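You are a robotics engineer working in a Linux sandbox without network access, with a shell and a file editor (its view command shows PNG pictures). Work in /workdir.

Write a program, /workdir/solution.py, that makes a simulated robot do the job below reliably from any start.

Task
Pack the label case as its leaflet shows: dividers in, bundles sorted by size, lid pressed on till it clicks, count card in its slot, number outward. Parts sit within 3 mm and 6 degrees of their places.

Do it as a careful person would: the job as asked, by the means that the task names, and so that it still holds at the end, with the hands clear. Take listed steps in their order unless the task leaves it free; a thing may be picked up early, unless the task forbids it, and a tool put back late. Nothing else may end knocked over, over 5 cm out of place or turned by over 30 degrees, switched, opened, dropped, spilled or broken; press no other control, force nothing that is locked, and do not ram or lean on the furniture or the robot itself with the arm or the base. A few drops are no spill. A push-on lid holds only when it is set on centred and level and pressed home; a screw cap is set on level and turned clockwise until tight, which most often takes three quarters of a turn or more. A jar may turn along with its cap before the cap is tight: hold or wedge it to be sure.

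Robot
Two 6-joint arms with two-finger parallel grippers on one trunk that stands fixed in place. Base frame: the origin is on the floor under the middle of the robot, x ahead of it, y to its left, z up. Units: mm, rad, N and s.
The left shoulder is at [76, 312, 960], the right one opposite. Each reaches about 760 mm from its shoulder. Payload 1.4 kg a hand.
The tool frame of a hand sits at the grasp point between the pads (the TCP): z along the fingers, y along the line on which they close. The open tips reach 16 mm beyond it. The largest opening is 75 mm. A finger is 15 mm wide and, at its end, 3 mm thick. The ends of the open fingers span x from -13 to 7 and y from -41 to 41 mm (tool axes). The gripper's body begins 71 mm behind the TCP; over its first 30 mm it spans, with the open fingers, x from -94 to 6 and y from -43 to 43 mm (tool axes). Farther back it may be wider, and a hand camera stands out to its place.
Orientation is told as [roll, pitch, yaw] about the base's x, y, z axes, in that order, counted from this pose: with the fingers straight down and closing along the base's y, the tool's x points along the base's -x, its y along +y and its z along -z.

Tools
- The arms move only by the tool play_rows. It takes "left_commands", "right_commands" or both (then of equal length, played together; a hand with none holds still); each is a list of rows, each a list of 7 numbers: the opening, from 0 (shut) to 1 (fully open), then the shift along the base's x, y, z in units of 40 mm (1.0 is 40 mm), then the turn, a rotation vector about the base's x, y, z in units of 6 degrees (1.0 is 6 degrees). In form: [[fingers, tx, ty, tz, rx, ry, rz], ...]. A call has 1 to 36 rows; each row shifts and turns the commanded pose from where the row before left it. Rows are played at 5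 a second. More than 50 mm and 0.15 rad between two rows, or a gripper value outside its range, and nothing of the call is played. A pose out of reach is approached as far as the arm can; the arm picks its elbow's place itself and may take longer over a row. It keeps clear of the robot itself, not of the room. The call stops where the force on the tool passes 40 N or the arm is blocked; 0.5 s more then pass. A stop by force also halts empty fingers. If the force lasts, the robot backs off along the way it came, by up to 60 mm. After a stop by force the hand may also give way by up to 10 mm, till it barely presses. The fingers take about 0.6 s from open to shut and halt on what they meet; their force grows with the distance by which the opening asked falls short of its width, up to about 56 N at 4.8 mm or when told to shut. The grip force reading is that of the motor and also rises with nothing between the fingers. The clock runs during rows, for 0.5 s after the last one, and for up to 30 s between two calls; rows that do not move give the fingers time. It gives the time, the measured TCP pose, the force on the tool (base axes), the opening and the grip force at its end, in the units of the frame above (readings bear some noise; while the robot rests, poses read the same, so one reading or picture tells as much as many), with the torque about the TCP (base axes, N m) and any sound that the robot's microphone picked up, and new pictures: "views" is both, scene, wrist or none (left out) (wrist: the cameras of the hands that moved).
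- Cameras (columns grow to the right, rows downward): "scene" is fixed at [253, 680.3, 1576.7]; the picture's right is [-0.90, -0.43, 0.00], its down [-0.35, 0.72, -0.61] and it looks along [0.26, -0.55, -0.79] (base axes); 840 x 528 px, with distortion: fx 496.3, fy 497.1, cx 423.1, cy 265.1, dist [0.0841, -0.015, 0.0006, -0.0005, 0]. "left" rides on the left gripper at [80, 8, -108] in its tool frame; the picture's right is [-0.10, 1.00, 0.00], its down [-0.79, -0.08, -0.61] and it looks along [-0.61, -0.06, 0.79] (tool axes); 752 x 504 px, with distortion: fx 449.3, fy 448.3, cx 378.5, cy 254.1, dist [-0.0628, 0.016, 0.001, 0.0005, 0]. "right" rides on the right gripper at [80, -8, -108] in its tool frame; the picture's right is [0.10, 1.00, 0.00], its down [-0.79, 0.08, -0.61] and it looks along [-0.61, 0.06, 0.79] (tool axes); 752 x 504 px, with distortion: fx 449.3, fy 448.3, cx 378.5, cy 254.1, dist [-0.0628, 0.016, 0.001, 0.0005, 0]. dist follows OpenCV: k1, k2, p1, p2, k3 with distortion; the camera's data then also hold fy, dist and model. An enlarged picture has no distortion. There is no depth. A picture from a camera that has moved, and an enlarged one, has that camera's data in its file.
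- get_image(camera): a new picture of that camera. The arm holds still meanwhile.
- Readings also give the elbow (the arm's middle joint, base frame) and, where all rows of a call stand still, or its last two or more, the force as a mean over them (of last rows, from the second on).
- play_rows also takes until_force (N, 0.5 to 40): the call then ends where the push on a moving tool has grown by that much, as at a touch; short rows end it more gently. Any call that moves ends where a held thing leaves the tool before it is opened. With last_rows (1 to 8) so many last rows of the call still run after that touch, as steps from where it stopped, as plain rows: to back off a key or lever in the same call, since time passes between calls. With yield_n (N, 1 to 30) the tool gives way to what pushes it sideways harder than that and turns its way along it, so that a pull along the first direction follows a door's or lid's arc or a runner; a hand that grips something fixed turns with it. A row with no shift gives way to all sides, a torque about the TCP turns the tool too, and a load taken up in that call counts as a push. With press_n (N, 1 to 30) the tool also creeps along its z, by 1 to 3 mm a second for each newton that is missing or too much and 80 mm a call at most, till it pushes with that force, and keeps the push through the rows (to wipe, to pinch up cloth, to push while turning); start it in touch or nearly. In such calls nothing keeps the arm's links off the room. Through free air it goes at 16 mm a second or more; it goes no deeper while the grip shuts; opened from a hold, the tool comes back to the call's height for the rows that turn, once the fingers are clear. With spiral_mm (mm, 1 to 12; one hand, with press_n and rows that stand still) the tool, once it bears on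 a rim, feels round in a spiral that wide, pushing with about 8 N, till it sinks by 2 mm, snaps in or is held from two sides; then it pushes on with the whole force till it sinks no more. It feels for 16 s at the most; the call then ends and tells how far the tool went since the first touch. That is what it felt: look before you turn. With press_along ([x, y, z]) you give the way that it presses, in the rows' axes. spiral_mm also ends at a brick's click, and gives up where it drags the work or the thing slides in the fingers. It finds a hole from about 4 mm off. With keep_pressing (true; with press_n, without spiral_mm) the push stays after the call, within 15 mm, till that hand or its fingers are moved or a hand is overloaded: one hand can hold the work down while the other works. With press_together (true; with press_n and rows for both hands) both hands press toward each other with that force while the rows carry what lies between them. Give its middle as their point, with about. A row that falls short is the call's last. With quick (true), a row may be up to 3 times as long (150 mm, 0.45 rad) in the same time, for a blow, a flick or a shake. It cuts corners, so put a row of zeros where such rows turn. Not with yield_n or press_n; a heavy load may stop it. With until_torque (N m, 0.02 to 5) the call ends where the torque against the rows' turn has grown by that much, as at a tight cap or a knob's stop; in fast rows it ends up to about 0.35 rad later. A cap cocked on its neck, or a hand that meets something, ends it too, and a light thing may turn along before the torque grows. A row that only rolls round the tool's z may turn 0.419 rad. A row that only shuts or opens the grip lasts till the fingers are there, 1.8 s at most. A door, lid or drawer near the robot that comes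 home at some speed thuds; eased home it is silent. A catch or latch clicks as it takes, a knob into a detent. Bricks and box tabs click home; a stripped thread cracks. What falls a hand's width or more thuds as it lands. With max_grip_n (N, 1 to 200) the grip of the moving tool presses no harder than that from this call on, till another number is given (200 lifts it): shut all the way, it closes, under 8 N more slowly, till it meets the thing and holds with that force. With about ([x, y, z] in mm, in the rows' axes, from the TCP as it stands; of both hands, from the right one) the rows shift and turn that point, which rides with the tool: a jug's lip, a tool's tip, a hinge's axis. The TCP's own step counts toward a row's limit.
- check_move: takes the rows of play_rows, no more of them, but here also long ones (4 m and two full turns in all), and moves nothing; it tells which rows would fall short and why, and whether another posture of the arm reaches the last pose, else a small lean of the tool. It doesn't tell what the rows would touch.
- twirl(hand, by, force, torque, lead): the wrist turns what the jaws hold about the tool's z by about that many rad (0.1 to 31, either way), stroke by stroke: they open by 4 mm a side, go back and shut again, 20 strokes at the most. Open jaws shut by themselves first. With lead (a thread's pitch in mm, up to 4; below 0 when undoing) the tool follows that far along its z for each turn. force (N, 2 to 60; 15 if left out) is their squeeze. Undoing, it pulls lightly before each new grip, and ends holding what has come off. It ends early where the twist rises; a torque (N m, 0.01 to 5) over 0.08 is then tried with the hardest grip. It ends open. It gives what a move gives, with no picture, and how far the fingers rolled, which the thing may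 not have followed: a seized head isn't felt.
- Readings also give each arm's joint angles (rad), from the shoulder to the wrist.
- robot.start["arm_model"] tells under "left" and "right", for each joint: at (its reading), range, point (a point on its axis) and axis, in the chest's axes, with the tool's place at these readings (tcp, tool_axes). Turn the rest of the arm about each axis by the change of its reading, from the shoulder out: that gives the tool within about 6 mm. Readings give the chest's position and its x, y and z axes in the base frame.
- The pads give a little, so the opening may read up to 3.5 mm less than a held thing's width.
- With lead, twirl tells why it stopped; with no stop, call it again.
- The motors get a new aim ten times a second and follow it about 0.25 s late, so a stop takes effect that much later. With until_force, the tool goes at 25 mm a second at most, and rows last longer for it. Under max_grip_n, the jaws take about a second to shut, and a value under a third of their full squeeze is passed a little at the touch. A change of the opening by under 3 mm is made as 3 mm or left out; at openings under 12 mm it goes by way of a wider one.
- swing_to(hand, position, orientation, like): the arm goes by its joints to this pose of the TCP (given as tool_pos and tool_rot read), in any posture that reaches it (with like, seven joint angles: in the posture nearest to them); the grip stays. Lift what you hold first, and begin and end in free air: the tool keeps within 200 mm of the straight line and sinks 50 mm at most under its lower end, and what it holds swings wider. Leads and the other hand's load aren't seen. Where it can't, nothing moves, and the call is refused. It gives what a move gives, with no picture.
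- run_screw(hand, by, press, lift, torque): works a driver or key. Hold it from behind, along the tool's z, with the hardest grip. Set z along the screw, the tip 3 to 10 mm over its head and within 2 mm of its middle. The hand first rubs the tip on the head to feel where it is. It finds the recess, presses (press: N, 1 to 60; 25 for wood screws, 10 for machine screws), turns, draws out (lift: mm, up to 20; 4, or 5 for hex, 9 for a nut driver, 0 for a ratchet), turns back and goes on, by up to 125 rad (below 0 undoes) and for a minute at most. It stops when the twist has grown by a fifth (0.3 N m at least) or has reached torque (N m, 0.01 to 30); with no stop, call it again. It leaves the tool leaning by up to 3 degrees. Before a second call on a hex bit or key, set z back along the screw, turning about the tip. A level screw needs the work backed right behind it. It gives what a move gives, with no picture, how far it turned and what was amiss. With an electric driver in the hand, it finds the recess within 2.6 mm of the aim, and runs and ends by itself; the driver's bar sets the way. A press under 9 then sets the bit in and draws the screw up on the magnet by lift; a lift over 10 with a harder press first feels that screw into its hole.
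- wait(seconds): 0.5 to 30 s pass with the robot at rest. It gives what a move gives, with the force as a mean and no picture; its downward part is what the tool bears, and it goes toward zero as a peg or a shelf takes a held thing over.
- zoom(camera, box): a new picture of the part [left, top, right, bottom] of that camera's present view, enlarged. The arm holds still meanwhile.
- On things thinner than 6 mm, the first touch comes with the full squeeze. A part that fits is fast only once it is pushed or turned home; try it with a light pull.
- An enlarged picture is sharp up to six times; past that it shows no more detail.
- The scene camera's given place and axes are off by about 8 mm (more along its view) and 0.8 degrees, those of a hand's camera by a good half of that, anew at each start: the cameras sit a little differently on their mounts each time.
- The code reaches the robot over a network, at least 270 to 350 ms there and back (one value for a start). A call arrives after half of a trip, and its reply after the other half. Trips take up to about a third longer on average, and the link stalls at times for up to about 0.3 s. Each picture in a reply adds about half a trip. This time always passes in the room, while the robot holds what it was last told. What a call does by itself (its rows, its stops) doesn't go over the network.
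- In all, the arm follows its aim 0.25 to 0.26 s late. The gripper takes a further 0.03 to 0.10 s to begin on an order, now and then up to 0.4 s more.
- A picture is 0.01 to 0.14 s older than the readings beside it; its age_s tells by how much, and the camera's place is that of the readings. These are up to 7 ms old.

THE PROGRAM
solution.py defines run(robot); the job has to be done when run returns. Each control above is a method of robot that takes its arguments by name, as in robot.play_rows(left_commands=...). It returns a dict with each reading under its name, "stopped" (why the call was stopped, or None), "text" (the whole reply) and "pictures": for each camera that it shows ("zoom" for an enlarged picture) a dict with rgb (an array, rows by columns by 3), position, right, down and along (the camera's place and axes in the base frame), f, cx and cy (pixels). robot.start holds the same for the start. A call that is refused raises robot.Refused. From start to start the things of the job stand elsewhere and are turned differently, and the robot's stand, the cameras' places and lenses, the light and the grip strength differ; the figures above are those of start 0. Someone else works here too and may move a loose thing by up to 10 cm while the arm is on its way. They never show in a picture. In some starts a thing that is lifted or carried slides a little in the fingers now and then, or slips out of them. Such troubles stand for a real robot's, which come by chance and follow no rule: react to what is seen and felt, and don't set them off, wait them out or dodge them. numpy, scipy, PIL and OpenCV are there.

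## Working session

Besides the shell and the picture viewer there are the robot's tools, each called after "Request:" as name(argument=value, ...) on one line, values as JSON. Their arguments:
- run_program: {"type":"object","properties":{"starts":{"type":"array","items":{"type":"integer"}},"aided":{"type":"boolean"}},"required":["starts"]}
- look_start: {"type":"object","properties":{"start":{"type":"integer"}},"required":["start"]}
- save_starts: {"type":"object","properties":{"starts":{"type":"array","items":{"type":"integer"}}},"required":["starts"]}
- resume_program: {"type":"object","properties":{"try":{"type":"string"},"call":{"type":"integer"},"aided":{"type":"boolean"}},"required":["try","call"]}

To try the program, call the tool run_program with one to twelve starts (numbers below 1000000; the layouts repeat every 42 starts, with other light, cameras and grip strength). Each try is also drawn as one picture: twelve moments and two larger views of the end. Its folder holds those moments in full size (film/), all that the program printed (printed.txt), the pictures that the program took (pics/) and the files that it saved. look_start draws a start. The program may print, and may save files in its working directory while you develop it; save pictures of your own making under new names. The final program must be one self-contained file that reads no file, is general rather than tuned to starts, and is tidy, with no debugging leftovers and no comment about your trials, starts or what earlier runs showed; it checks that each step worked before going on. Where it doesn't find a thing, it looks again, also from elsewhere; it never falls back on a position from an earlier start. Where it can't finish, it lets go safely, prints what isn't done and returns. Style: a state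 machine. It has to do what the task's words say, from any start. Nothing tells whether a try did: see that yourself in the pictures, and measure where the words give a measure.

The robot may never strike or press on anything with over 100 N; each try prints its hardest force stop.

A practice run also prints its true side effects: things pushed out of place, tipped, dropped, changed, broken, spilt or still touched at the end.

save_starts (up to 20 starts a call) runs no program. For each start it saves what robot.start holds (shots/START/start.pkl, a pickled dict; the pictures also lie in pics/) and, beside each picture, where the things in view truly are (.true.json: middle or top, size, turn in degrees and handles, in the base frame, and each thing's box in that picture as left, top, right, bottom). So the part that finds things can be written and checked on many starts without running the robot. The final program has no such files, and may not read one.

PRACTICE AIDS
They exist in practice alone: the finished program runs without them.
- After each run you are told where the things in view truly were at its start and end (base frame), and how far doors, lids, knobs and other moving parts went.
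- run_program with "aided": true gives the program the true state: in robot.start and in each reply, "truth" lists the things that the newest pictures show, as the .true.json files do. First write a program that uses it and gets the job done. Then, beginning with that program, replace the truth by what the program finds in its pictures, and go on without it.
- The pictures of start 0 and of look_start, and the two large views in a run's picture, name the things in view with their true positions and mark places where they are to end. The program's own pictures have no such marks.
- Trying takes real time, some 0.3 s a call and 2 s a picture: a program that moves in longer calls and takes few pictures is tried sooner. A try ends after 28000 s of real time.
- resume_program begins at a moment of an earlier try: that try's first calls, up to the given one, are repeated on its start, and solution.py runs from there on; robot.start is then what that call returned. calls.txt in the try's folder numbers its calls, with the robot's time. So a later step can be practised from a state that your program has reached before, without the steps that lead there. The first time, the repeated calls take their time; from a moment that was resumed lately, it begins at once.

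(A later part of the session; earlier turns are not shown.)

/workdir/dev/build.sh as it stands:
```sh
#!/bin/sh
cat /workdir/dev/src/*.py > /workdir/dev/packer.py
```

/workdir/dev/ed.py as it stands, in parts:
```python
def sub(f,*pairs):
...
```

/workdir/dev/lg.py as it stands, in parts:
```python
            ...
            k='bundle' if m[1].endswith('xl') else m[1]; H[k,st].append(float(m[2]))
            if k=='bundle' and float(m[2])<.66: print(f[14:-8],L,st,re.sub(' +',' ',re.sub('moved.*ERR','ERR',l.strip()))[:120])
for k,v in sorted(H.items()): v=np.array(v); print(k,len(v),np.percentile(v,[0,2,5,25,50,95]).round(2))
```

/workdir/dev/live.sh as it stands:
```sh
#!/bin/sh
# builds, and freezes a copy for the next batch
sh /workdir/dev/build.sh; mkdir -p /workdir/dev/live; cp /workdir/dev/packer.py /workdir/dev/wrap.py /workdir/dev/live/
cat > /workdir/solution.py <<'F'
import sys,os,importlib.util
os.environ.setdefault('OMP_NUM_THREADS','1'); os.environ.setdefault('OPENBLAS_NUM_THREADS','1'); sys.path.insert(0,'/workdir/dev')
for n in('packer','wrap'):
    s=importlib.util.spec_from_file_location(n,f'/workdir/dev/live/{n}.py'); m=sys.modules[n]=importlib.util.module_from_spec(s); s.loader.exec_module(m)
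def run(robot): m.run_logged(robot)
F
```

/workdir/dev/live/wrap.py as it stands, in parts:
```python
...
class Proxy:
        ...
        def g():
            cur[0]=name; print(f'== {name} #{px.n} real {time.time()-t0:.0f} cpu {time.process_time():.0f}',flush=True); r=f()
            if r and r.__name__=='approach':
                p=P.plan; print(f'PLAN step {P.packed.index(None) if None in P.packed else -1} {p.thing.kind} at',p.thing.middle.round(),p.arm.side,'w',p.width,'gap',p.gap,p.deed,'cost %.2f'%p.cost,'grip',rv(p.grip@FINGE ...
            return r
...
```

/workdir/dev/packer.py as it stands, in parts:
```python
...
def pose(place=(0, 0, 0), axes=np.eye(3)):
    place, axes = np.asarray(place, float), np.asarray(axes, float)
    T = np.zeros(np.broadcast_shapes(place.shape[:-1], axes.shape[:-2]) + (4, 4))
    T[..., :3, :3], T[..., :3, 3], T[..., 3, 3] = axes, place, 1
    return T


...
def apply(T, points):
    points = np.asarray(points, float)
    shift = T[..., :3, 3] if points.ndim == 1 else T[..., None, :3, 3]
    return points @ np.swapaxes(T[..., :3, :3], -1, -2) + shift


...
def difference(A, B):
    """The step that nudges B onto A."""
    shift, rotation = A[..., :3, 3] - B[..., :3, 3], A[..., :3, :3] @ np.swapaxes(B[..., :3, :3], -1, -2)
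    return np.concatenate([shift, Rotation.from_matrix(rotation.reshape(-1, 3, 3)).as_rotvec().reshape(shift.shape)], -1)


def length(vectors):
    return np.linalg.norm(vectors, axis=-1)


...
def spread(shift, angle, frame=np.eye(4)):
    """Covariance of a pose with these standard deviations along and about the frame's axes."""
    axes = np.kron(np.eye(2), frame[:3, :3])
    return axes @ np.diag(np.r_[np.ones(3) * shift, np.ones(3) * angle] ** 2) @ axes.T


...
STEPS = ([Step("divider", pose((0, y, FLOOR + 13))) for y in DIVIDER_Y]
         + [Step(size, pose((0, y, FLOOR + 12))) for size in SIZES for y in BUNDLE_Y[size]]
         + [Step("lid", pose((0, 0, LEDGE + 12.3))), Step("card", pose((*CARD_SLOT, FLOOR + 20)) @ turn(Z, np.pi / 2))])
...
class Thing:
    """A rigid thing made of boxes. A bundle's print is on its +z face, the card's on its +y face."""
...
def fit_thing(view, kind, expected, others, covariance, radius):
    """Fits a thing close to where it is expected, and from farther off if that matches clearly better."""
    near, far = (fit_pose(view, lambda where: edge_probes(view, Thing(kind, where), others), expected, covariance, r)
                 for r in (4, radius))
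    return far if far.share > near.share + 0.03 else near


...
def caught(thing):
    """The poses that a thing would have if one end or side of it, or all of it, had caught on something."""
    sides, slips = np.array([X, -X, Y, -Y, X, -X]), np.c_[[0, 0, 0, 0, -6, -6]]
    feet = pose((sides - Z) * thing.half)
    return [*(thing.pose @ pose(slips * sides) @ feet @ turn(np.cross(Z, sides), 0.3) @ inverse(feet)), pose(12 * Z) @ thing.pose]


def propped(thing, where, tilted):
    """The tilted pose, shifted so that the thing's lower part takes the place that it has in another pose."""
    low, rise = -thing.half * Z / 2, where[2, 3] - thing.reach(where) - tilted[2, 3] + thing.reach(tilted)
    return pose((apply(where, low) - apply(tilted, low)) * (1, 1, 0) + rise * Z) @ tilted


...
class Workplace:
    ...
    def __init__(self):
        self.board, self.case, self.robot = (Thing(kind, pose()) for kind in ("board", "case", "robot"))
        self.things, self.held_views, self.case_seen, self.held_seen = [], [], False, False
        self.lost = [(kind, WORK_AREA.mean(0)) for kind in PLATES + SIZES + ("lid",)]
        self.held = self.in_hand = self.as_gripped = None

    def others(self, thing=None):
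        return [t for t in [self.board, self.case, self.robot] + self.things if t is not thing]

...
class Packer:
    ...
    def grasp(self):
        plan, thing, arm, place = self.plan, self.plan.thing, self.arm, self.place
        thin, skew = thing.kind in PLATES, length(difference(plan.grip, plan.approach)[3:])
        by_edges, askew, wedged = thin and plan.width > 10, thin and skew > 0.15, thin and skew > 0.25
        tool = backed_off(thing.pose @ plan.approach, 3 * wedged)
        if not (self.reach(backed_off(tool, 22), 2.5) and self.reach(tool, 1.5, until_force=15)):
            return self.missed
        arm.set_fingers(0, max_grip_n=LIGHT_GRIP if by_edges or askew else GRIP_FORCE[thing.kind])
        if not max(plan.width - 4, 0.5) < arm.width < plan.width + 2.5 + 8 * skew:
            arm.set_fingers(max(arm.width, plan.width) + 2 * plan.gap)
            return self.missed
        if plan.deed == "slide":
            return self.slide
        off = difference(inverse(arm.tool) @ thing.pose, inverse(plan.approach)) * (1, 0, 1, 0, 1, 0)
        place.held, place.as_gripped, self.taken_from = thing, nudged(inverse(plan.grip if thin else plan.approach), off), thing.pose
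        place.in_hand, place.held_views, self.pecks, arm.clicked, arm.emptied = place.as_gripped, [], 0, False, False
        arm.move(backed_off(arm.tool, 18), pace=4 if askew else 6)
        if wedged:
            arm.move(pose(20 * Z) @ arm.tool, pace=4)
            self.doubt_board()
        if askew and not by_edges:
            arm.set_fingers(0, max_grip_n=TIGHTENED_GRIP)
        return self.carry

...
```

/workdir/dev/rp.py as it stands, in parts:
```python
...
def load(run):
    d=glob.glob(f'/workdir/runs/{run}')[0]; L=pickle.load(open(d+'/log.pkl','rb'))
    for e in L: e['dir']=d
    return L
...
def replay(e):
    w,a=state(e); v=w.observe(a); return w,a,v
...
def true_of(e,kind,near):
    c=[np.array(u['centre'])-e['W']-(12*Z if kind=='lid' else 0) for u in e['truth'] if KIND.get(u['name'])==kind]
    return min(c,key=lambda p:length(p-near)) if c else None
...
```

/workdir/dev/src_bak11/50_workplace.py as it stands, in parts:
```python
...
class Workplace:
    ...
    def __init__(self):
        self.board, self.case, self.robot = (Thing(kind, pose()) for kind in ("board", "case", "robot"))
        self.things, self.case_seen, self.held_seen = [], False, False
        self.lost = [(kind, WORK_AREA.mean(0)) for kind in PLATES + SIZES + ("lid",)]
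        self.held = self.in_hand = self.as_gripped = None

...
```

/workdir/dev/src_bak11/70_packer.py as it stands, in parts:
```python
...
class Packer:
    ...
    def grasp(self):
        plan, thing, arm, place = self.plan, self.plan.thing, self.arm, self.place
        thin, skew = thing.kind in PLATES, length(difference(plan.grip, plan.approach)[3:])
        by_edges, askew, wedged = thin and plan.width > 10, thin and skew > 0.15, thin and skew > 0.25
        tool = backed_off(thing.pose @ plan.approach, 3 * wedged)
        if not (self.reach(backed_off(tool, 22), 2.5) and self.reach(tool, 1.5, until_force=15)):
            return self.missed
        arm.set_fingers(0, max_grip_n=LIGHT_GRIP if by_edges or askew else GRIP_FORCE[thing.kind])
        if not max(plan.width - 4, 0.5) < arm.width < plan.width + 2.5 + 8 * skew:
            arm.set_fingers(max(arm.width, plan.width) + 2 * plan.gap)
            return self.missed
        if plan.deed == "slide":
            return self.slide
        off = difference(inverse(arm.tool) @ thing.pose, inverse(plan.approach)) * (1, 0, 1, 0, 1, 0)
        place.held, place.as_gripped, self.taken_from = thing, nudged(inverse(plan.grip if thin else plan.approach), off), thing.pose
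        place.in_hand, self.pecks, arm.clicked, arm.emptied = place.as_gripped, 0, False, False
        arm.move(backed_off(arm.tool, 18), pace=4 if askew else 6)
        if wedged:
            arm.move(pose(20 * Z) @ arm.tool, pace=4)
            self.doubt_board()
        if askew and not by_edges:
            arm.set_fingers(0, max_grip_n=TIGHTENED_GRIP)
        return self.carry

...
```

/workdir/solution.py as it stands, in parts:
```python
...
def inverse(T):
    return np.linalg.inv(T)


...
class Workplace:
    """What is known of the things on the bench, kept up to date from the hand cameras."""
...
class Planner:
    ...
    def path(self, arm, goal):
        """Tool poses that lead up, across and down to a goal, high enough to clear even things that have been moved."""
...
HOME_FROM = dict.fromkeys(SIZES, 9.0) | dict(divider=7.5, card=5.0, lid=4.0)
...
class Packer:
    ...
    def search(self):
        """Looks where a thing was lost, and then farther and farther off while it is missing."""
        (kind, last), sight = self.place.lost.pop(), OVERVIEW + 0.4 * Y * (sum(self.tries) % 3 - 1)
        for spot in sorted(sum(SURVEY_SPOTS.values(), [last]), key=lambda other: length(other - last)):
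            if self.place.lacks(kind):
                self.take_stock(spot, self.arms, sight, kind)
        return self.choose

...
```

```bash
cd /workdir/dev; cp good_033.py ../solution.py; for s in 85 88 91 93; do echo "-- $s"; grep -h '^PLAN\|^SWING\|^ALLOW\|== put_back\|again divider\|Error\|Stopped' ../runs/038_start$s/out.txt | grep -v ' 245\. ' | sed -E 's/ +/ /g; s/\.([] ])/\1/g; s/ moved.*ERR/ ERR/; s/ gap.*//' | cut -c1-100 | head -24; done
```

```text
-- 85
SWING -0.313120652528588
 again divider True 0.89/65 at [ -1.84 -22.83 21.1 ] [-1 17 0] ERR [ 0.8 -2.8 -1.9]
 again divider True 0.88/103 at [ -1.11 -20.79 22.11] [-1 18 -1] ERR [ 1.5 -0.8 -0.9]
 again divider True 0.99/110 at [ -1.17 -20.67 22.18] [ 0 18 -0] ERR [ 1.4 -0.7 -0.8]
PLAN step 0 divider at [ -1 -21 22] left w 2.4
 again divider True 0.81/53 at [ -1.32 -21.15 17 ] [ 0 0 -0] ERR [ 0.3 -1.2 0 ]
SWING 0.3584772566359825
ALLOW False [-0 -0 0]
ALLOW False [-0 -0 -0]
 again divider True 0.86/56 at [ 3.32 76.41 24.62] [ -1 -19 0] ERR [-0.1 0.4 0.6]
 again divider True 0.86/108 at [ 3.46 76.1 24.47] [ -2 -19 0] ERR [0.1 0.1 0.5]
 again divider True 0.93/105 at [ 3.33 76.03 24.88] [ -2 -18 0] ERR [-0.1 0 0.9]
PLAN step 1 divider at [ 3 76 25] left w 2.4
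 again divider True 0.82/50 at [-0.36 76.28 16.99] [-0 0 -1] ERR [ 1.2 -0.7 -0 ]
-- 88
SWING 0.3489817130529425
 again divider True 0.98/56 at [ 2.75 -19.66 24.32] [ -1 -19 1] ERR [-0.7 0.3 0.3]
 again divider True 0.87/102 at [ 3.27 -20.65 23.92] [ 0 -19 1] ERR [-0.1 -0.7 -0.1]
 again divider True 0.86/103 at [ 3.31 -20.98 23.76] [ 0 -19 1] ERR [-0.1 -1 -0.2]
PLAN step 0 divider at [ 3 -21 24] left w 2.4
 again divider True 0.80/54 at [ -0.27 -19.87 17.01] [ 0 -0 0] ERR [-0.7 0.1 0 ]
SWING -0.29242389440410815
 again divider True 0.81/67 at [-2.63 76.39 23.43] [-1 18 0] ERR [-0 0.4 0.4]
 again divider True 0.92/113 at [-2.44 76.45 23.89] [ 1 20 -0] ERR [0.2 0.4 0.9]
 again divider True 0.87/108 at [-2.44 76.56 23.91] [ 1 22 -0] ERR [0.2 0.6 0.9]
PLAN step 1 divider at [-2 77 24] left w 2.4
 again divider True 0.67/49 at [-0.33 76.14 16.99] [-0 0 -1] ERR [ 0.3 0.1 -0 ]
-- 91
SWING -0.2738167561766719
SWING 0.3498874392569428
 again divider False 0.00/45 at [ -0.14 -20.59 17 ] [ 0 0 -0] ERR [ 0.5 -5.6 -1 ]
 again divider False 0.00/82 at [ 0.03 -21.01 17 ] [0 0 0] ERR [ 0.6 -6 -1 ]
 again divider False 0.00/66 at [ 0.07 -20.42 17 ] [0 0 0] ERR [ 0.7 -5.4 -1 ]
ALLOW False [ 0 -0 -0]
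ALLOW False [ 0 -0 -0]
ALLOW False [-0 -0 -0]
ALLOW False [-0 -0 0]
ALLOW False [-0 -0 0]
ALLOW False [ 0 0 -0]
 again divider True 0.88/48 at [ 0.12 -21.13 16.99] [-0 0 -1] ERR [ 0.7 -0.1 -0 ]
PLAN step 1 divider at [-124 -21 36] right w 46.2
 again divider False 0.13/54 at [-124.01 -20.75 35.94] [52 -4 94] ERR [-123.4 0.2 18.9]
PLAN step 1 divider at [-137 -125 36] right w 46.2
 again divider False 0.19/64 at [-137.11 -124.8 35.74] [61 -4 -1] ERR [-137.5 -86.8 23.7]
PLAN step 1 divider at [-13 44 17] left w 2.4
 again divider False 0.00/39 at [-12.88 44.24 17 ] [ 0 -0 90] ERR [-12.3 65.2 -0 ]
PLAN step 1 divider at [-157 99 40] left w 2.4
 again divider True 0.57/129 at [-154.71 98.74 40.77] [ 4 -7 91] ERR [-154.1 119.7 23.8]
 again divider False 0.27/92 at [-154.71 98.74 40.77] [ 4 -7 91] ERR [-154.1 119.7 23.8]
PLAN step 1 divider at [-123 -21 35] right w 46.2
 again divider False 0.17/41 at [-123.17 -21.39 34.75] [51 0 90] ERR [-122.6 -0.4 17.8]
PLAN step 1 divider at [-11 -97 14] right w 2.4
-- 93
SWING 0.25300926000909
 again divider True 0.92/62 at [ 0.62 -19.76 24.64] [ -2 -19 1] ERR [-0.8 1.2 1.6]
 again divider True 0.91/98 at [ 0.82 -21.84 24.34] [ 1 -19 -0] ERR [-0.6 -0.8 1.3]
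 again divider True 0.91/92 at [ 0.63 -20.42 25.05] [ 0 -20 0] ERR [-0.8 0.6 2 ]
PLAN step 0 divider at [ 1 -20 25] left w 2.4
 again divider True 0.87/47 at [ 0.62 -21.05 17.01] [-0 -0 1] ERR [ 0.2 -0 0 ]
SWING -0.34801024234096367
 again divider True 0.91/68 at [-3.81 75.97 23.96] [-1 18 1] ERR [-0.2 -0 -0 ]
 again divider True 0.92/110 at [-3.79 75.9 24.01] [ 1 20 0] ERR [-0.2 -0.1 0 ]
 again divider True 0.87/112 at [-3.73 75.93 24.12] [ 1 21 0] ERR [-0.1 -0.1 0.1]
PLAN step 1 divider at [-4 76 24] left w 2.4
 again divider True 0.76/49 at [ 0.35 75.98 16.99] [-0 0 -1] ERR [ 1 -0 -0]
```

```bash
cd /workdir/dev; python - <<'E'
import glob,re,os
for d in sorted(glob.glob('/workdir/runs/0[23]*_start*')):
    r=os.path.basename(d)
    if int(r[:3])<24 or not os.path.exists(d+'/out.txt'): continue
    H=[]; ok=False; prev=''
    for l in open(d+'/out.txt'):
        if l.startswith('PLAN'): ok=' divider ' in l and ' pack ' in l
        if ok and l.startswith('== retry') and ' off [' in prev: H.append(round(float(re.search(r' off \[(.*?)\]',prev)[1].split()[2]),1))
        prev=l
    if H: print(r,H[:9])
E
python - <<'E'
s=open('/workdir/dev/swing.txt').read()
s=s.replace("print('SWING',s)","print('SWING',s); P.true=inverse(rot@plan.grip); HOME_FROM['divider']=-9; P.release_height=lambda:-1.")
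s=s.replace("""        g=P.place.in_hand; force=len(left)==1
""","""        g=P.place.in_hand; force=True; first=HOME_FROM['divider']<0; HOME_FROM['divider']=7.5; P.__dict__.pop('release_height',None)
        fs=Workplace.find_swing
        def fs2(w):
            f=fs(w); print('ALLOW found',f)
            if first and not f: w.in_hand=w.as_gripped=P.true
            return f or first
        Workplace.find_swing=fs2
""").replace("r=allow();","r=allow(); Workplace.find_swing=fs;")
open('/workdir/dev/swing2.txt','w').write(s)
E
sh live.sh && cat swing2.txt >> ../solution.py
```

```text
028_start254 [10.5]
028_start257 [12.0]
032_start366 [10.6, 10.7, 10.3, 10.5]
033_start383 [12.1]
037_start432 [10.6, 10.6, 11.1, 11.3, 11.8, 11.2, 16.0, 11.2, 11.0]
038_start85 [9.5, 9.3]
038_start91 [16.1, 16.2, 16.1, 16.2, 16.2, 13.3]
```

Request:
run_program(starts=[94,97], aided=true)

```text
start 94: the program ran to its end; ended at 265 s after 137 calls; force stops 0; side effects: none; picture: runs/039_start94/film.png
truly, at the start (base frame, mm): divider middle [550.0, 195.0, 753.0], turned 0.0 degrees; divider middle [495.0, 195.0, 753.0], turned 0.0 degrees; xxl label bundle middle [293.0, 218.0, 752.0], turned 129.0 degrees; xxxl label bundle middle [360.0, 139.0, 752.0], turned -125.0 degrees; xl label bundle middle [259.0, 33.0, 749.0], turned -84.0 degrees; xxxl label bundle middle [302.0, -15.0, 752.0], turned -95.0 degrees; xxxl label bundle middle [322.0, -142.0, 752.0], turned -158.0 degrees; xxl label bundle middle [297.0, -263.0, 752.0], turned -106.0 degrees; xl label bundle middle [306.0, -320.0, 752.0], turned -9.0 degrees; xxxl label bundle middle [405.0, -285.0, 752.0], turned -85.0 degrees; xxl label bundle middle [494.0, -316.0, 752.0], turned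 78.0 degrees; count card middle [440.0, 195.0, 760.0], turned -90.0 degrees; case lid middle [400.0, -50.0, 764.0], turned -90.0 degrees; l label bundle middle [308.0, -85.0, 752.0], turned -94.0 degrees; green work board middle [435.0, -50.0, 740.0], turned -90.0 degrees; label case middle [513.0, -50.0, 748.0], turned -90.0 degrees
truly, at the end (base frame, mm): divider middle [526.0, 27.0, 762.0], turned 90.0 degrees; divider middle [527.0, -70.0, 757.0], turned 91.0 degrees; xxxl label bundle middle [322.0, -142.0, 752.0], turned -158.0 degrees; xxl label bundle middle [297.0, -263.0, 752.0], turned -106.0 degrees; xl label bundle middle [306.0, -320.0, 752.0], turned -9.0 degrees; xxxl label bundle middle [405.0, -285.0, 752.0], turned -85.0 degrees; xxl label bundle middle [494.0, -316.0, 752.0], turned 78.0 degrees; count card middle [440.0, 195.0, 760.0], turned -90.0 degrees; case lid middle [400.0, -50.0, 764.0], turned -90.0 degrees; small square tray middle [370.0, -540.0, 741.0], turned -90.0 degrees; spare label bundle middle [335.0, -428.0, 742.0], turned -84.0 degrees; thread reel middle [415.0, -430.0, 757.0], turned 90.0 degrees; folded yellow t-shirt middle [575.0, -500.0, 761.0], turned -89.0 degrees; folded yellow t-shirt middle [585.0, -496.0, 740.0], turned -91.0 degrees
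Not done: xl, xl, xxl, xxl, xxl, xxxl, xxxl, xxxl, xxxl, lid, card [2, 1, 0, 0, 0, 0, 0, 0, 0, 0, 0, 0, 0]

start 97: the program ran to its end; ended at 554 s after 330 calls; force stops 0; side effects: none; picture: runs/039_start97/film.png
truly, at the start (base frame, mm): divider middle [550.0, 245.0, 753.0], turned 0.0 degrees; divider middle [495.0, 245.0, 753.0], turned 0.0 degrees; xxl label bundle middle [381.0, 211.0, 752.0], turned 22.0 degrees; xxxl label bundle middle [278.0, 163.0, 752.0], turned -33.0 degrees; xl label bundle middle [258.0, 89.0, 749.0], turned 82.0 degrees; xxxl label bundle middle [302.0, 35.0, 752.0], turned -95.0 degrees; xxxl label bundle middle [302.0, -105.0, 752.0], turned -83.0 degrees; xxl label bundle middle [279.0, -192.0, 752.0], turned -23.0 degrees; xl label bundle middle [328.0, -301.0, 752.0], turned 158.0 degrees; xxxl label bundle middle [420.0, -229.0, 752.0], turned 103.0 degrees; xxl label bundle middle [459.0, -294.0, 752.0], turned 20.0 degrees; count card middle [440.0, 245.0, 760.0], turned -90.0 degrees; case lid middle [400.0, 0.0, 764.0], turned -90.0 degrees; l label bundle middle [308.0, -35.0, 752.0], turned -94.0 degrees; green work board middle [435.0, 0.0, 740.0], turned -90.0 degrees; label case middle [513.0, 0.0, 748.0], turned -90.0 degrees
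truly, at the end (base frame, mm): divider middle [532.0, 78.0, 757.0], turned -90.0 degrees; divider middle [533.0, -18.0, 757.0], turned 90.0 degrees; xxl label bundle middle [381.0, 211.0, 752.0], turned 22.0 degrees; xxxl label bundle middle [302.0, 35.0, 752.0], turned -95.0 degrees; xxxl label bundle middle [302.0, -105.0, 752.0], turned -83.0 degrees; xxl label bundle middle [279.0, -192.0, 752.0], turned -23.0 degrees; xl label bundle middle [328.0, -301.0, 752.0], turned 158.0 degrees; xxxl label bundle middle [420.0, -229.0, 752.0], turned 103.0 degrees; xxl label bundle middle [459.0, -294.0, 752.0], turned 20.0 degrees; count card middle [440.0, 245.0, 760.0], turned -90.0 degrees; case lid middle [400.0, 0.0, 764.0], turned -90.0 degrees; small square tray middle [370.0, -490.0, 741.0], turned -90.0 degrees; spare label bundle middle [335.0, -378.0, 742.0], turned -84.0 degrees; thread reel middle [415.0, -380.0, 757.0], turned 90.0 degrees; square mast middle [547.0, 660.0, 840.0], turned -90.0 degrees; folded yellow t-shirt middle [575.0, -449.0, 761.0], turned -89.0 degrees
Not done: xl, xl, xxl, xxl, xxl, xxxl, xxxl, xxxl, xxxl, lid, card [4, 2, 0, 0, 0, 0, 0, 0, 0, 0, 0, 0, 0]
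```

```bash
cd /workdir/dev; cp good_033.py ../solution.py; for s in 94 97; do echo "-- $s"; grep -h '^PLAN\|^SWING\|^ALLOW\|== put_back\|again divider\|Error\|Stopped' ../runs/039_start$s/out.txt | grep -v ' 245\. ' | sed -E 's/ +/ /g; s/\.([] ])/\1/g; s/ moved.*ERR/ ERR/; s/ gap.*//' | cut -c1-90 | head -20; done
```

```text
-- 94
SWING 0.2663034165708077
ALLOW found False
ALLOW True [ 0 -15 -0]
 again divider True 0.73/52 at [ 0.62 -21.18 21.89] [-3 10 4] ERR [-0.8 -1.2 -0.1]
 again divider True 0.83/111 at [ 0.72 -20.34 21.65] [-3 10 -1] ERR [-0.7 -0.3 -0.3]
 again divider True 0.95/77 at [ 0.87 -19.46 22.86] [-3 13 -0] ERR [-0.5 0.5 0.9]
PLAN step 0 divider at [ 1 -19 23] right w 2.4
 again divider True 0.87/47 at [ 0.24 -19.95 17 ] [-0 0 1] ERR [ 0.8 0.1 -0 ]
SWING -0.3023932865916944
ALLOW found False
ALLOW True [ 0 17 -0]
 again divider True 0.78/54 at [-0.42 73.62 19.36] [ 1 -8 -5] ERR [ 1.2 -3.4 -2.6]
 again divider True 0.84/94 at [ 0.05 76.63 20.1 ] [-0 -8 -1] ERR [ 1.6 -0.4 -1.9]
 again divider True 0.77/94 at [ 0.64 76.75 16.63] [ 0 -0 -0] ERR [ 2.2 -0.3 -5.4]
-- 97
SWING -0.34608314684274466
ALLOW found False
ALLOW True [ 0 20 -0]
 again divider True 0.81/59 at [ -3.98 -16.9 26.34] [ -1 -10 -3] ERR [-2.4 3.1 4.3]
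 again divider True 0.75/101 at [ -3.74 -19.54 26.15] [ -2 -10 -2] ERR [-2.1 0.5 4.1]
 again divider True 0.93/88 at [ -3.75 -19.25 26.07] [ 0 -13 0] ERR [-2.2 0.7 4.1]
PLAN step 0 divider at [ -4 -19 26] right w 2.4
ALLOW found False
ALLOW True [-0 0 -0]
ALLOW found False
ALLOW True [-0 0 0]
ALLOW found False
ALLOW True [-0 0 -0]
ALLOW found False
ALLOW True [-0 -0 -0]
ALLOW found False
ALLOW True [-0 0 0]
ALLOW found False
ALLOW True [0 0 0]
ALLOW found False
```

```bash
cd /workdir/dev; cp -r src src_bak12; python - <<'E'
import re
from ed import *
s=open('src/50_workplace.py').read()
s=re.sub(r'        self.held_views = self.held_views.*?        return True\n','',s,count=1,flags=re.S)
s=re.sub(r'# By how much a divider may swing.*\nSWINGS.*\n','',s)
s=re.sub(r'def propped.*?@ tilted\n\n\n','',s,count=1,flags=re.S)
s=s.replace('self.things, self.held_views, self.case_seen, self.held_seen = [], [], False, False','self.things, self.case_seen, self.held_seen = [], False, False')
open('src/50_workplace.py','w').write(s)
open('src/60_planning.py','w').write(open('src_bak11/60_planning.py').read())
s=open('src/70_packer.py').read()
s=re.sub(r'        return self.allow_for_swing if.*?(        return self.carry\n)',r'\1',s,count=1,flags=re.S)
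s=s.replace('place.in_hand, place.held_views, self.pecks, arm.clicked, arm.emptied = place.as_gripped, [], 0,','place.in_hand, self.pecks, arm.clicked, arm.emptied = place.as_gripped, 0,')
open('src/70_packer.py','w').write(s)
E
sh build.sh; diff -r src_bak11 src | grep -c '^>'; grep -c 'swing\b.*held\|held_views\|propped(' packer.py; cat > y1.py <<'E'
# first verify view of every packed plate
from rp import *
R=[]
for d in sorted(sum([glob.glob(f'/workdir/runs/{p}_start*') for p in sys.argv[1:]],[])):
    r=os.path.basename(d)
    if not os.path.exists(d+'/log.pkl'): continue
    L=load(r); first=False
    for l in open(d+'/out.txt'):
        if l.startswith('PLAN'): step=int(l.split()[2]); pack=' pack ' in l
        if l.startswith('== '): first=l.split()[1]=='verify'
        if l.startswith('  L') and first and pack and step in(0,1,12):
            i=int(l.split()[0][1:]); first=False; R.append((r,i,step))
pickle.dump(R,open('/tmp/ver.pkl','wb')); print(len(R))
E
python y1.py 028 030 032 033 036 037 038 039; cat > y2.py <<'E'
from rp import *
O=[]
for r,i,s in pickle.load(open('/tmp/ver.pkl','rb'))[int(sys.argv[1])::2]:
    e=load(r)[i]; w,a,v=replay(e); k=STEPS[s].kind; g=w.case.pose@STEPS[s].goal
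    t=min((t for t in w.things if t.kind==k),key=lambda t:length(t.middle-g[:3,3])); o=w.others(t); tr=true_of(e,k,g[:3,3])
    if tr is None: continue
    flat=fit_thing(v,k,g,o,spread((.8,1,.3),(.04,.005,.02)),8)
    F=[fit_thing(v,k,x,o,spread(4,.1),12) for x in caught(Thing(k,g))]
    G=[fit_thing(v,k,x,o,spread((2,1,1),(.04,.05,.02),g),12) for x in caught(Thing(k,g))]
    O.append((r[:3]+'_'+r[9:],i,k,tr-g[:3,3],apply(inverse(g),v.eye),(flat.share,flat.count),[(f.share,f.count,difference(f.pose,g)) for f in F],[(f.share,f.count,difference(f.pose,g)) for f in G]))
pickle.dump(O,open(f'/tmp/ver{sys.argv[1]}.pkl','wb'))
E
export OMP_NUM_THREADS=1; (python y2.py 0 & python y2.py 1; wait); cat > y3.py <<'E'
import pickle,numpy as np
np.set_printoptions(precision=1,suppress=True)
O=pickle.load(open('/tmp/ver0.pkl','rb'))+pickle.load(open('/tmp/ver1.pkl','rb'))
for kind in('divider','card'):
    S=[o for o in O if o[2]==kind and abs(o[3][2])<.6 and np.abs(o[3]).max()<4]
    print(kind,len(S),'flat',np.percentile([o[5][0]*100 for o in S],[0,2,10,50]),'best caught-flat: wide',np.percentile([100*(max(f[0] for f in o[6] if np.linalg.norm(f[2][3:])>.11 or f[2][2]>3)-o[5][0]) for o in S],[50,90,98,100]),'tight ends',np.percentile([100*(max(o[7][j][0] for j in(0,1,4,5))-o[5][0]) for o in S],[50,90,98,100]),'side',np.percentile([100*abs(o[4][1])/np.linalg.norm(o[4]) for o in S],[0,5,50]))
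for o in O:
    if abs(o[3][2])>=.6 or np.abs(o[3]).max()>=4:
        b=max(o[6],key=lambda f:f[0]); c=max(o[7],key=lambda f:f[0]); print(*o[:2],o[2][0],o[3],'flat %.2f'%o[5][0],'wide %.2f'%b[0],b[2][:3]-o[3],'tight %.2f'%c[0],c[2][:3]-o[3])
E
python y3.py | sed -E 's/ +/ /g; s/\[ /[/g'
```

```text
25
0
225
divider 137 flat [64.6 73.9 79.4 89.6] best caught-flat: wide [0.5 7. 11.2 13.3] tight ends [-38.7 -28.1 -22.4 -18.6] side [53.7 54.6 65.6]
card 54 flat [50. 52.6 63.8 66.7] best caught-flat: wide [-5.5 7.8 29.3 30.6] tight ends [-49.3 -42.8 -35.2 -31.4] side [60.1 60.9 61.8]
028_264 249 c [-6.6 3. 0. ] flat 0.64 wide 0.62 [7. -3.1 -5.4] tight 0.58 [5.4 -3.2 10.6]
030_299 29 d [0.2 0. 5. ] flat 0.39 wide 0.93 [1.8 -0.3 0.1] tight 0.93 [1. 0.5 0.8]
030_299 157 c [-4. 3.3 0. ] flat 0.67 wide 0.61 [4.7 -3.3 3. ] tight 0.66 [3.3 -3.3 9.9]
030_306 237 c [-3.3 5. 0. ] flat 0.69 wide 0.61 [3.3 -4.6 9.7] tight 0.66 [2.6 -4.5 10.5]
032_341 186 c [-4.5 2.2 0. ] flat 0.67 wide 0.59 [5.2 -2.9 2.9] tight 0.63 [3.8 -2.8 10.2]
032_366 51 d [2.4 -0.6 6. ] flat 0.40 wide 0.96 [0.1 0.6 0.7] tight 0.98 [0.1 0.7 0.8]
033_390 175 c [-4.2 2.5 -0. ] flat 0.75 wide 0.62 [5.6 -3.6 1. ] tight 0.64 [3.1 -3.1 10.2]
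033_423 143 c [-4.3 1.5 0. ] flat 0.67 wide 0.57 [5.3 -2. 10. ] tight 0.53 [4.3 -2. 11.3]
037_432 93 d [2.1 96.8 7. ] flat 0.10 wide 0.39 [-5.9 -98.6 6.1] tight 0.25 [-3.7 -97.4 6.3]
037_516 33 d [-4.1 1.1 0. ] flat 0.85 wide 0.93 [4.8 -1.5 -1.7] tight 0.82 [5.7 -2.7 -2. ]
038_85 13 d [-1.8 0.7 6. ] flat 0.33 wide 0.89 [0.8 -2.8 -1.9] tight 0.94 [0.5 -1.3 -0.3]
038_85 36 d [4.1 0.2 7. ] flat 0.35 wide 0.86 [-0.1 0.4 0.6] tight 0.84 [0.2 -0. -0. ]
038_88 16 d [4.2 0.3 7. ] flat 0.44 wide 0.98 [-0.7 0.3 0.3] tight 0.96 [-0.5 -0.2 -0.3]
038_88 30 d [-1.9 -0.4 6. ] flat 0.31 wide 0.81 [-0. 0.4 0.4] tight 0.88 [0.1 0.2 0.1]
038_91 17 d [-0.5 5.6 1. ] flat 0.26 wide 0.40 [-2.6 -2.9 -0.1] tight 0.32 [-4.2 -5.8 5.3]
038_93 14 d [1.5 -0.1 6. ] flat 0.31 wide 0.92 [-0.8 1.2 1.6] tight 0.92 [-0.4 0.6 1. ]
038_93 30 d [-3.7 -0. 7. ] flat 0.32 wide 0.91 [-0.2 -0. -0. ] tight 0.91 [-0.1 -0.3 -0.4]
039_94 23 d [1.9 1.1 5. ] flat 0.38 wide 0.95 [-0.6 0.1 0.8] tight 0.95 [-0.3 -0.5 0.4]
039_94 39 d [-1.2 0.5 5. ] flat 0.54 wide 0.91 [-0.5 -0.1 0.7] tight 0.90 [-0.5 0. 0.8]
039_97 59 d [1. -0.7 6. ] flat 0.36 wide 0.97 [-0.9 0.5 0.1] tight 1.00 [-0.9 0.5 0.2]
028_264 120 d [-4.4 2.6 0. ] flat 0.81 wide 0.91 [6.4 -3.6 0.7] tight 0.70 [5. -0.7 2.3]
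028_264 266 c [-4. 3.5 0. ] flat 0.69 wide 0.63 [4.1 -2.8 9.7] tight 0.65 [3.4 -2.9 10.5]
030_300 16 d [-0.3 -5.1 0. ] flat 0.27 wide 0.96 [-2.9 4.1 5.4] tight 0.80 [-1.9 7.5 8.8]
032_341 32 d [-6.3 2.3 0. ] flat 0.91 wide 0.88 [5.6 -1.7 2. ] tight 0.89 [8.1 -4.3 -2.3]
032_348 166 c [-5.2 4.9 0. ] flat 0.69 wide 0.64 [5.8 -4.3 8.5] tight 0.66 [4.7 -4.2 9.7]
033_423 22 d [-7.2 4. 0. ] flat 0.92 wide 0.96 [7.9 -3.9 1.9] tight 0.79 [9.1 -5. -2.8]
036_54 19 d [20.9 230.5 -4. ] flat 0.28 wide 0.35 [-21.2 -226.1 4.1] tight 0.33 [-20.5 -227.5 4.8]
037_425 141 c [-4. 3.1 0. ] flat 0.69 wide 0.60 [5.6 -3.9 8.1] tight 0.58 [3.8 -3.8 10.3]
037_474 34 d [1.5 0.8 5. ] flat 0.37 wide 0.96 [-0.5 0.4 1.2] tight 0.95 [-0. -0.5 0.6]
037_509 32 d [-4.9 2.9 -0. ] flat 0.92 wide 0.90 [6.1 -3.5 1. ] tight 0.82 [6.3 -4.5 -2.9]
037_516 172 c [-4.9 4.5 0. ] flat 0.69 wide 0.64 [5.3 -4.1 5.8] tight 0.63 [4.2 -4.1 9.6]
039_97 17 d [-1.1 0.2 5. ] flat 0.35 wide 0.81 [-2.4 3.1 4.3] tight 0.79 [-0.4 -0.2 0.7]
039_97 65 d [4.4 -0.5 6. ] flat 0.31 wide 0.85 [-3.9 4.5 5.2] tight 0.77 [-0.8 0.4 0.9]
039_97 86 d [-1.3 0.3 5. ] flat 0.38 wide 0.85 [-1.7 1.8 3.2] tight 0.89 [0. -0.3 0.6]
```

```bash
cd /workdir/dev; ls; wc -l src/*.py; cmp ../solution.py good_033.py && echo same
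```

```text
P1.pkl
V.pkl
V2.pkl
__pycache__
a1.py
a2.py
a3.py
b1.py
ba.pkl
ba0.py
ba1.py
ba_model.py
ba_out.pkl
build.sh
c1.py
c2.py
c3.py
c4.py
cal0.py
cal1.py
cal2.py
cnt.py
d1.py
d2.py
d3.py
dbg.py
drop_lid.txt
drop_lid2.txt
e034.txt
e1.py
e2.py
ed.py
ev.sh
ex.py
ex2.py
f0.py
f1.py
f2.py
f3.py
faces.pkl
found.pkl
good_024.py
good_025.py
good_026.py
good_032.py
good_033.py
hl.py
kin.py
l1.pkl
l1.py
l2.py
l3.py
l4.py
leaf.py
lg.py
lid1.pkl
live
live.sh
m2.py
m3.py
meas.py
misses.pkl
mont.py
p1.py
packer.py
plot.py
q.py
r1.py
rp.py
s1.py
s2.py
s2.sh
seg.sh
self.pkl
self2.pkl
sh.sh
sl.py
sl2.py
src
src_bak1
src_bak10
src_bak11
src_bak12
src_bak2
src_bak3
src_bak4
src_bak5
src_bak6
src_bak7
src_bak8
src_bak9
stub.py
swing.txt
swing2.txt
t1.py
t2.py
t3.py
t4.py
t4.sh
t5.py
t6.py
t7.py
t8.py
tab.py
top.py
tr.py
u1.py
u2.py
u3.py
u4.py
u5.py
u6.py
v1.py
v10.py
v11.py
v12.py
v13.py
v14.py
v15.py
v16.py
v17.py
v18.py
v19.py
v2.py
v3.py
v4.py
v5.py
v6.py
v7.py
v8.py
v9.py
vis0.py
w1.py
w2.py
w3.py
w4.py
wrap.py
x1.py
x2.py
x3.py
x4.py
x5.py
x6.py
x7.py
x8.py
x9.py
y1.py
y2.py
y3.py
z1.py
z2.py
z3.py
z4.py
z5.py
z6.py
z7.py
z8.py
z9.py
   73 src/10_geometry.py
  162 src/20_parts.py
  336 src/30_vision.py
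  214 src/40_arm.py
  269 src/50_workplace.py
  293 src/60_planning.py
  501 src/70_packer.py
 1848 total
same
```

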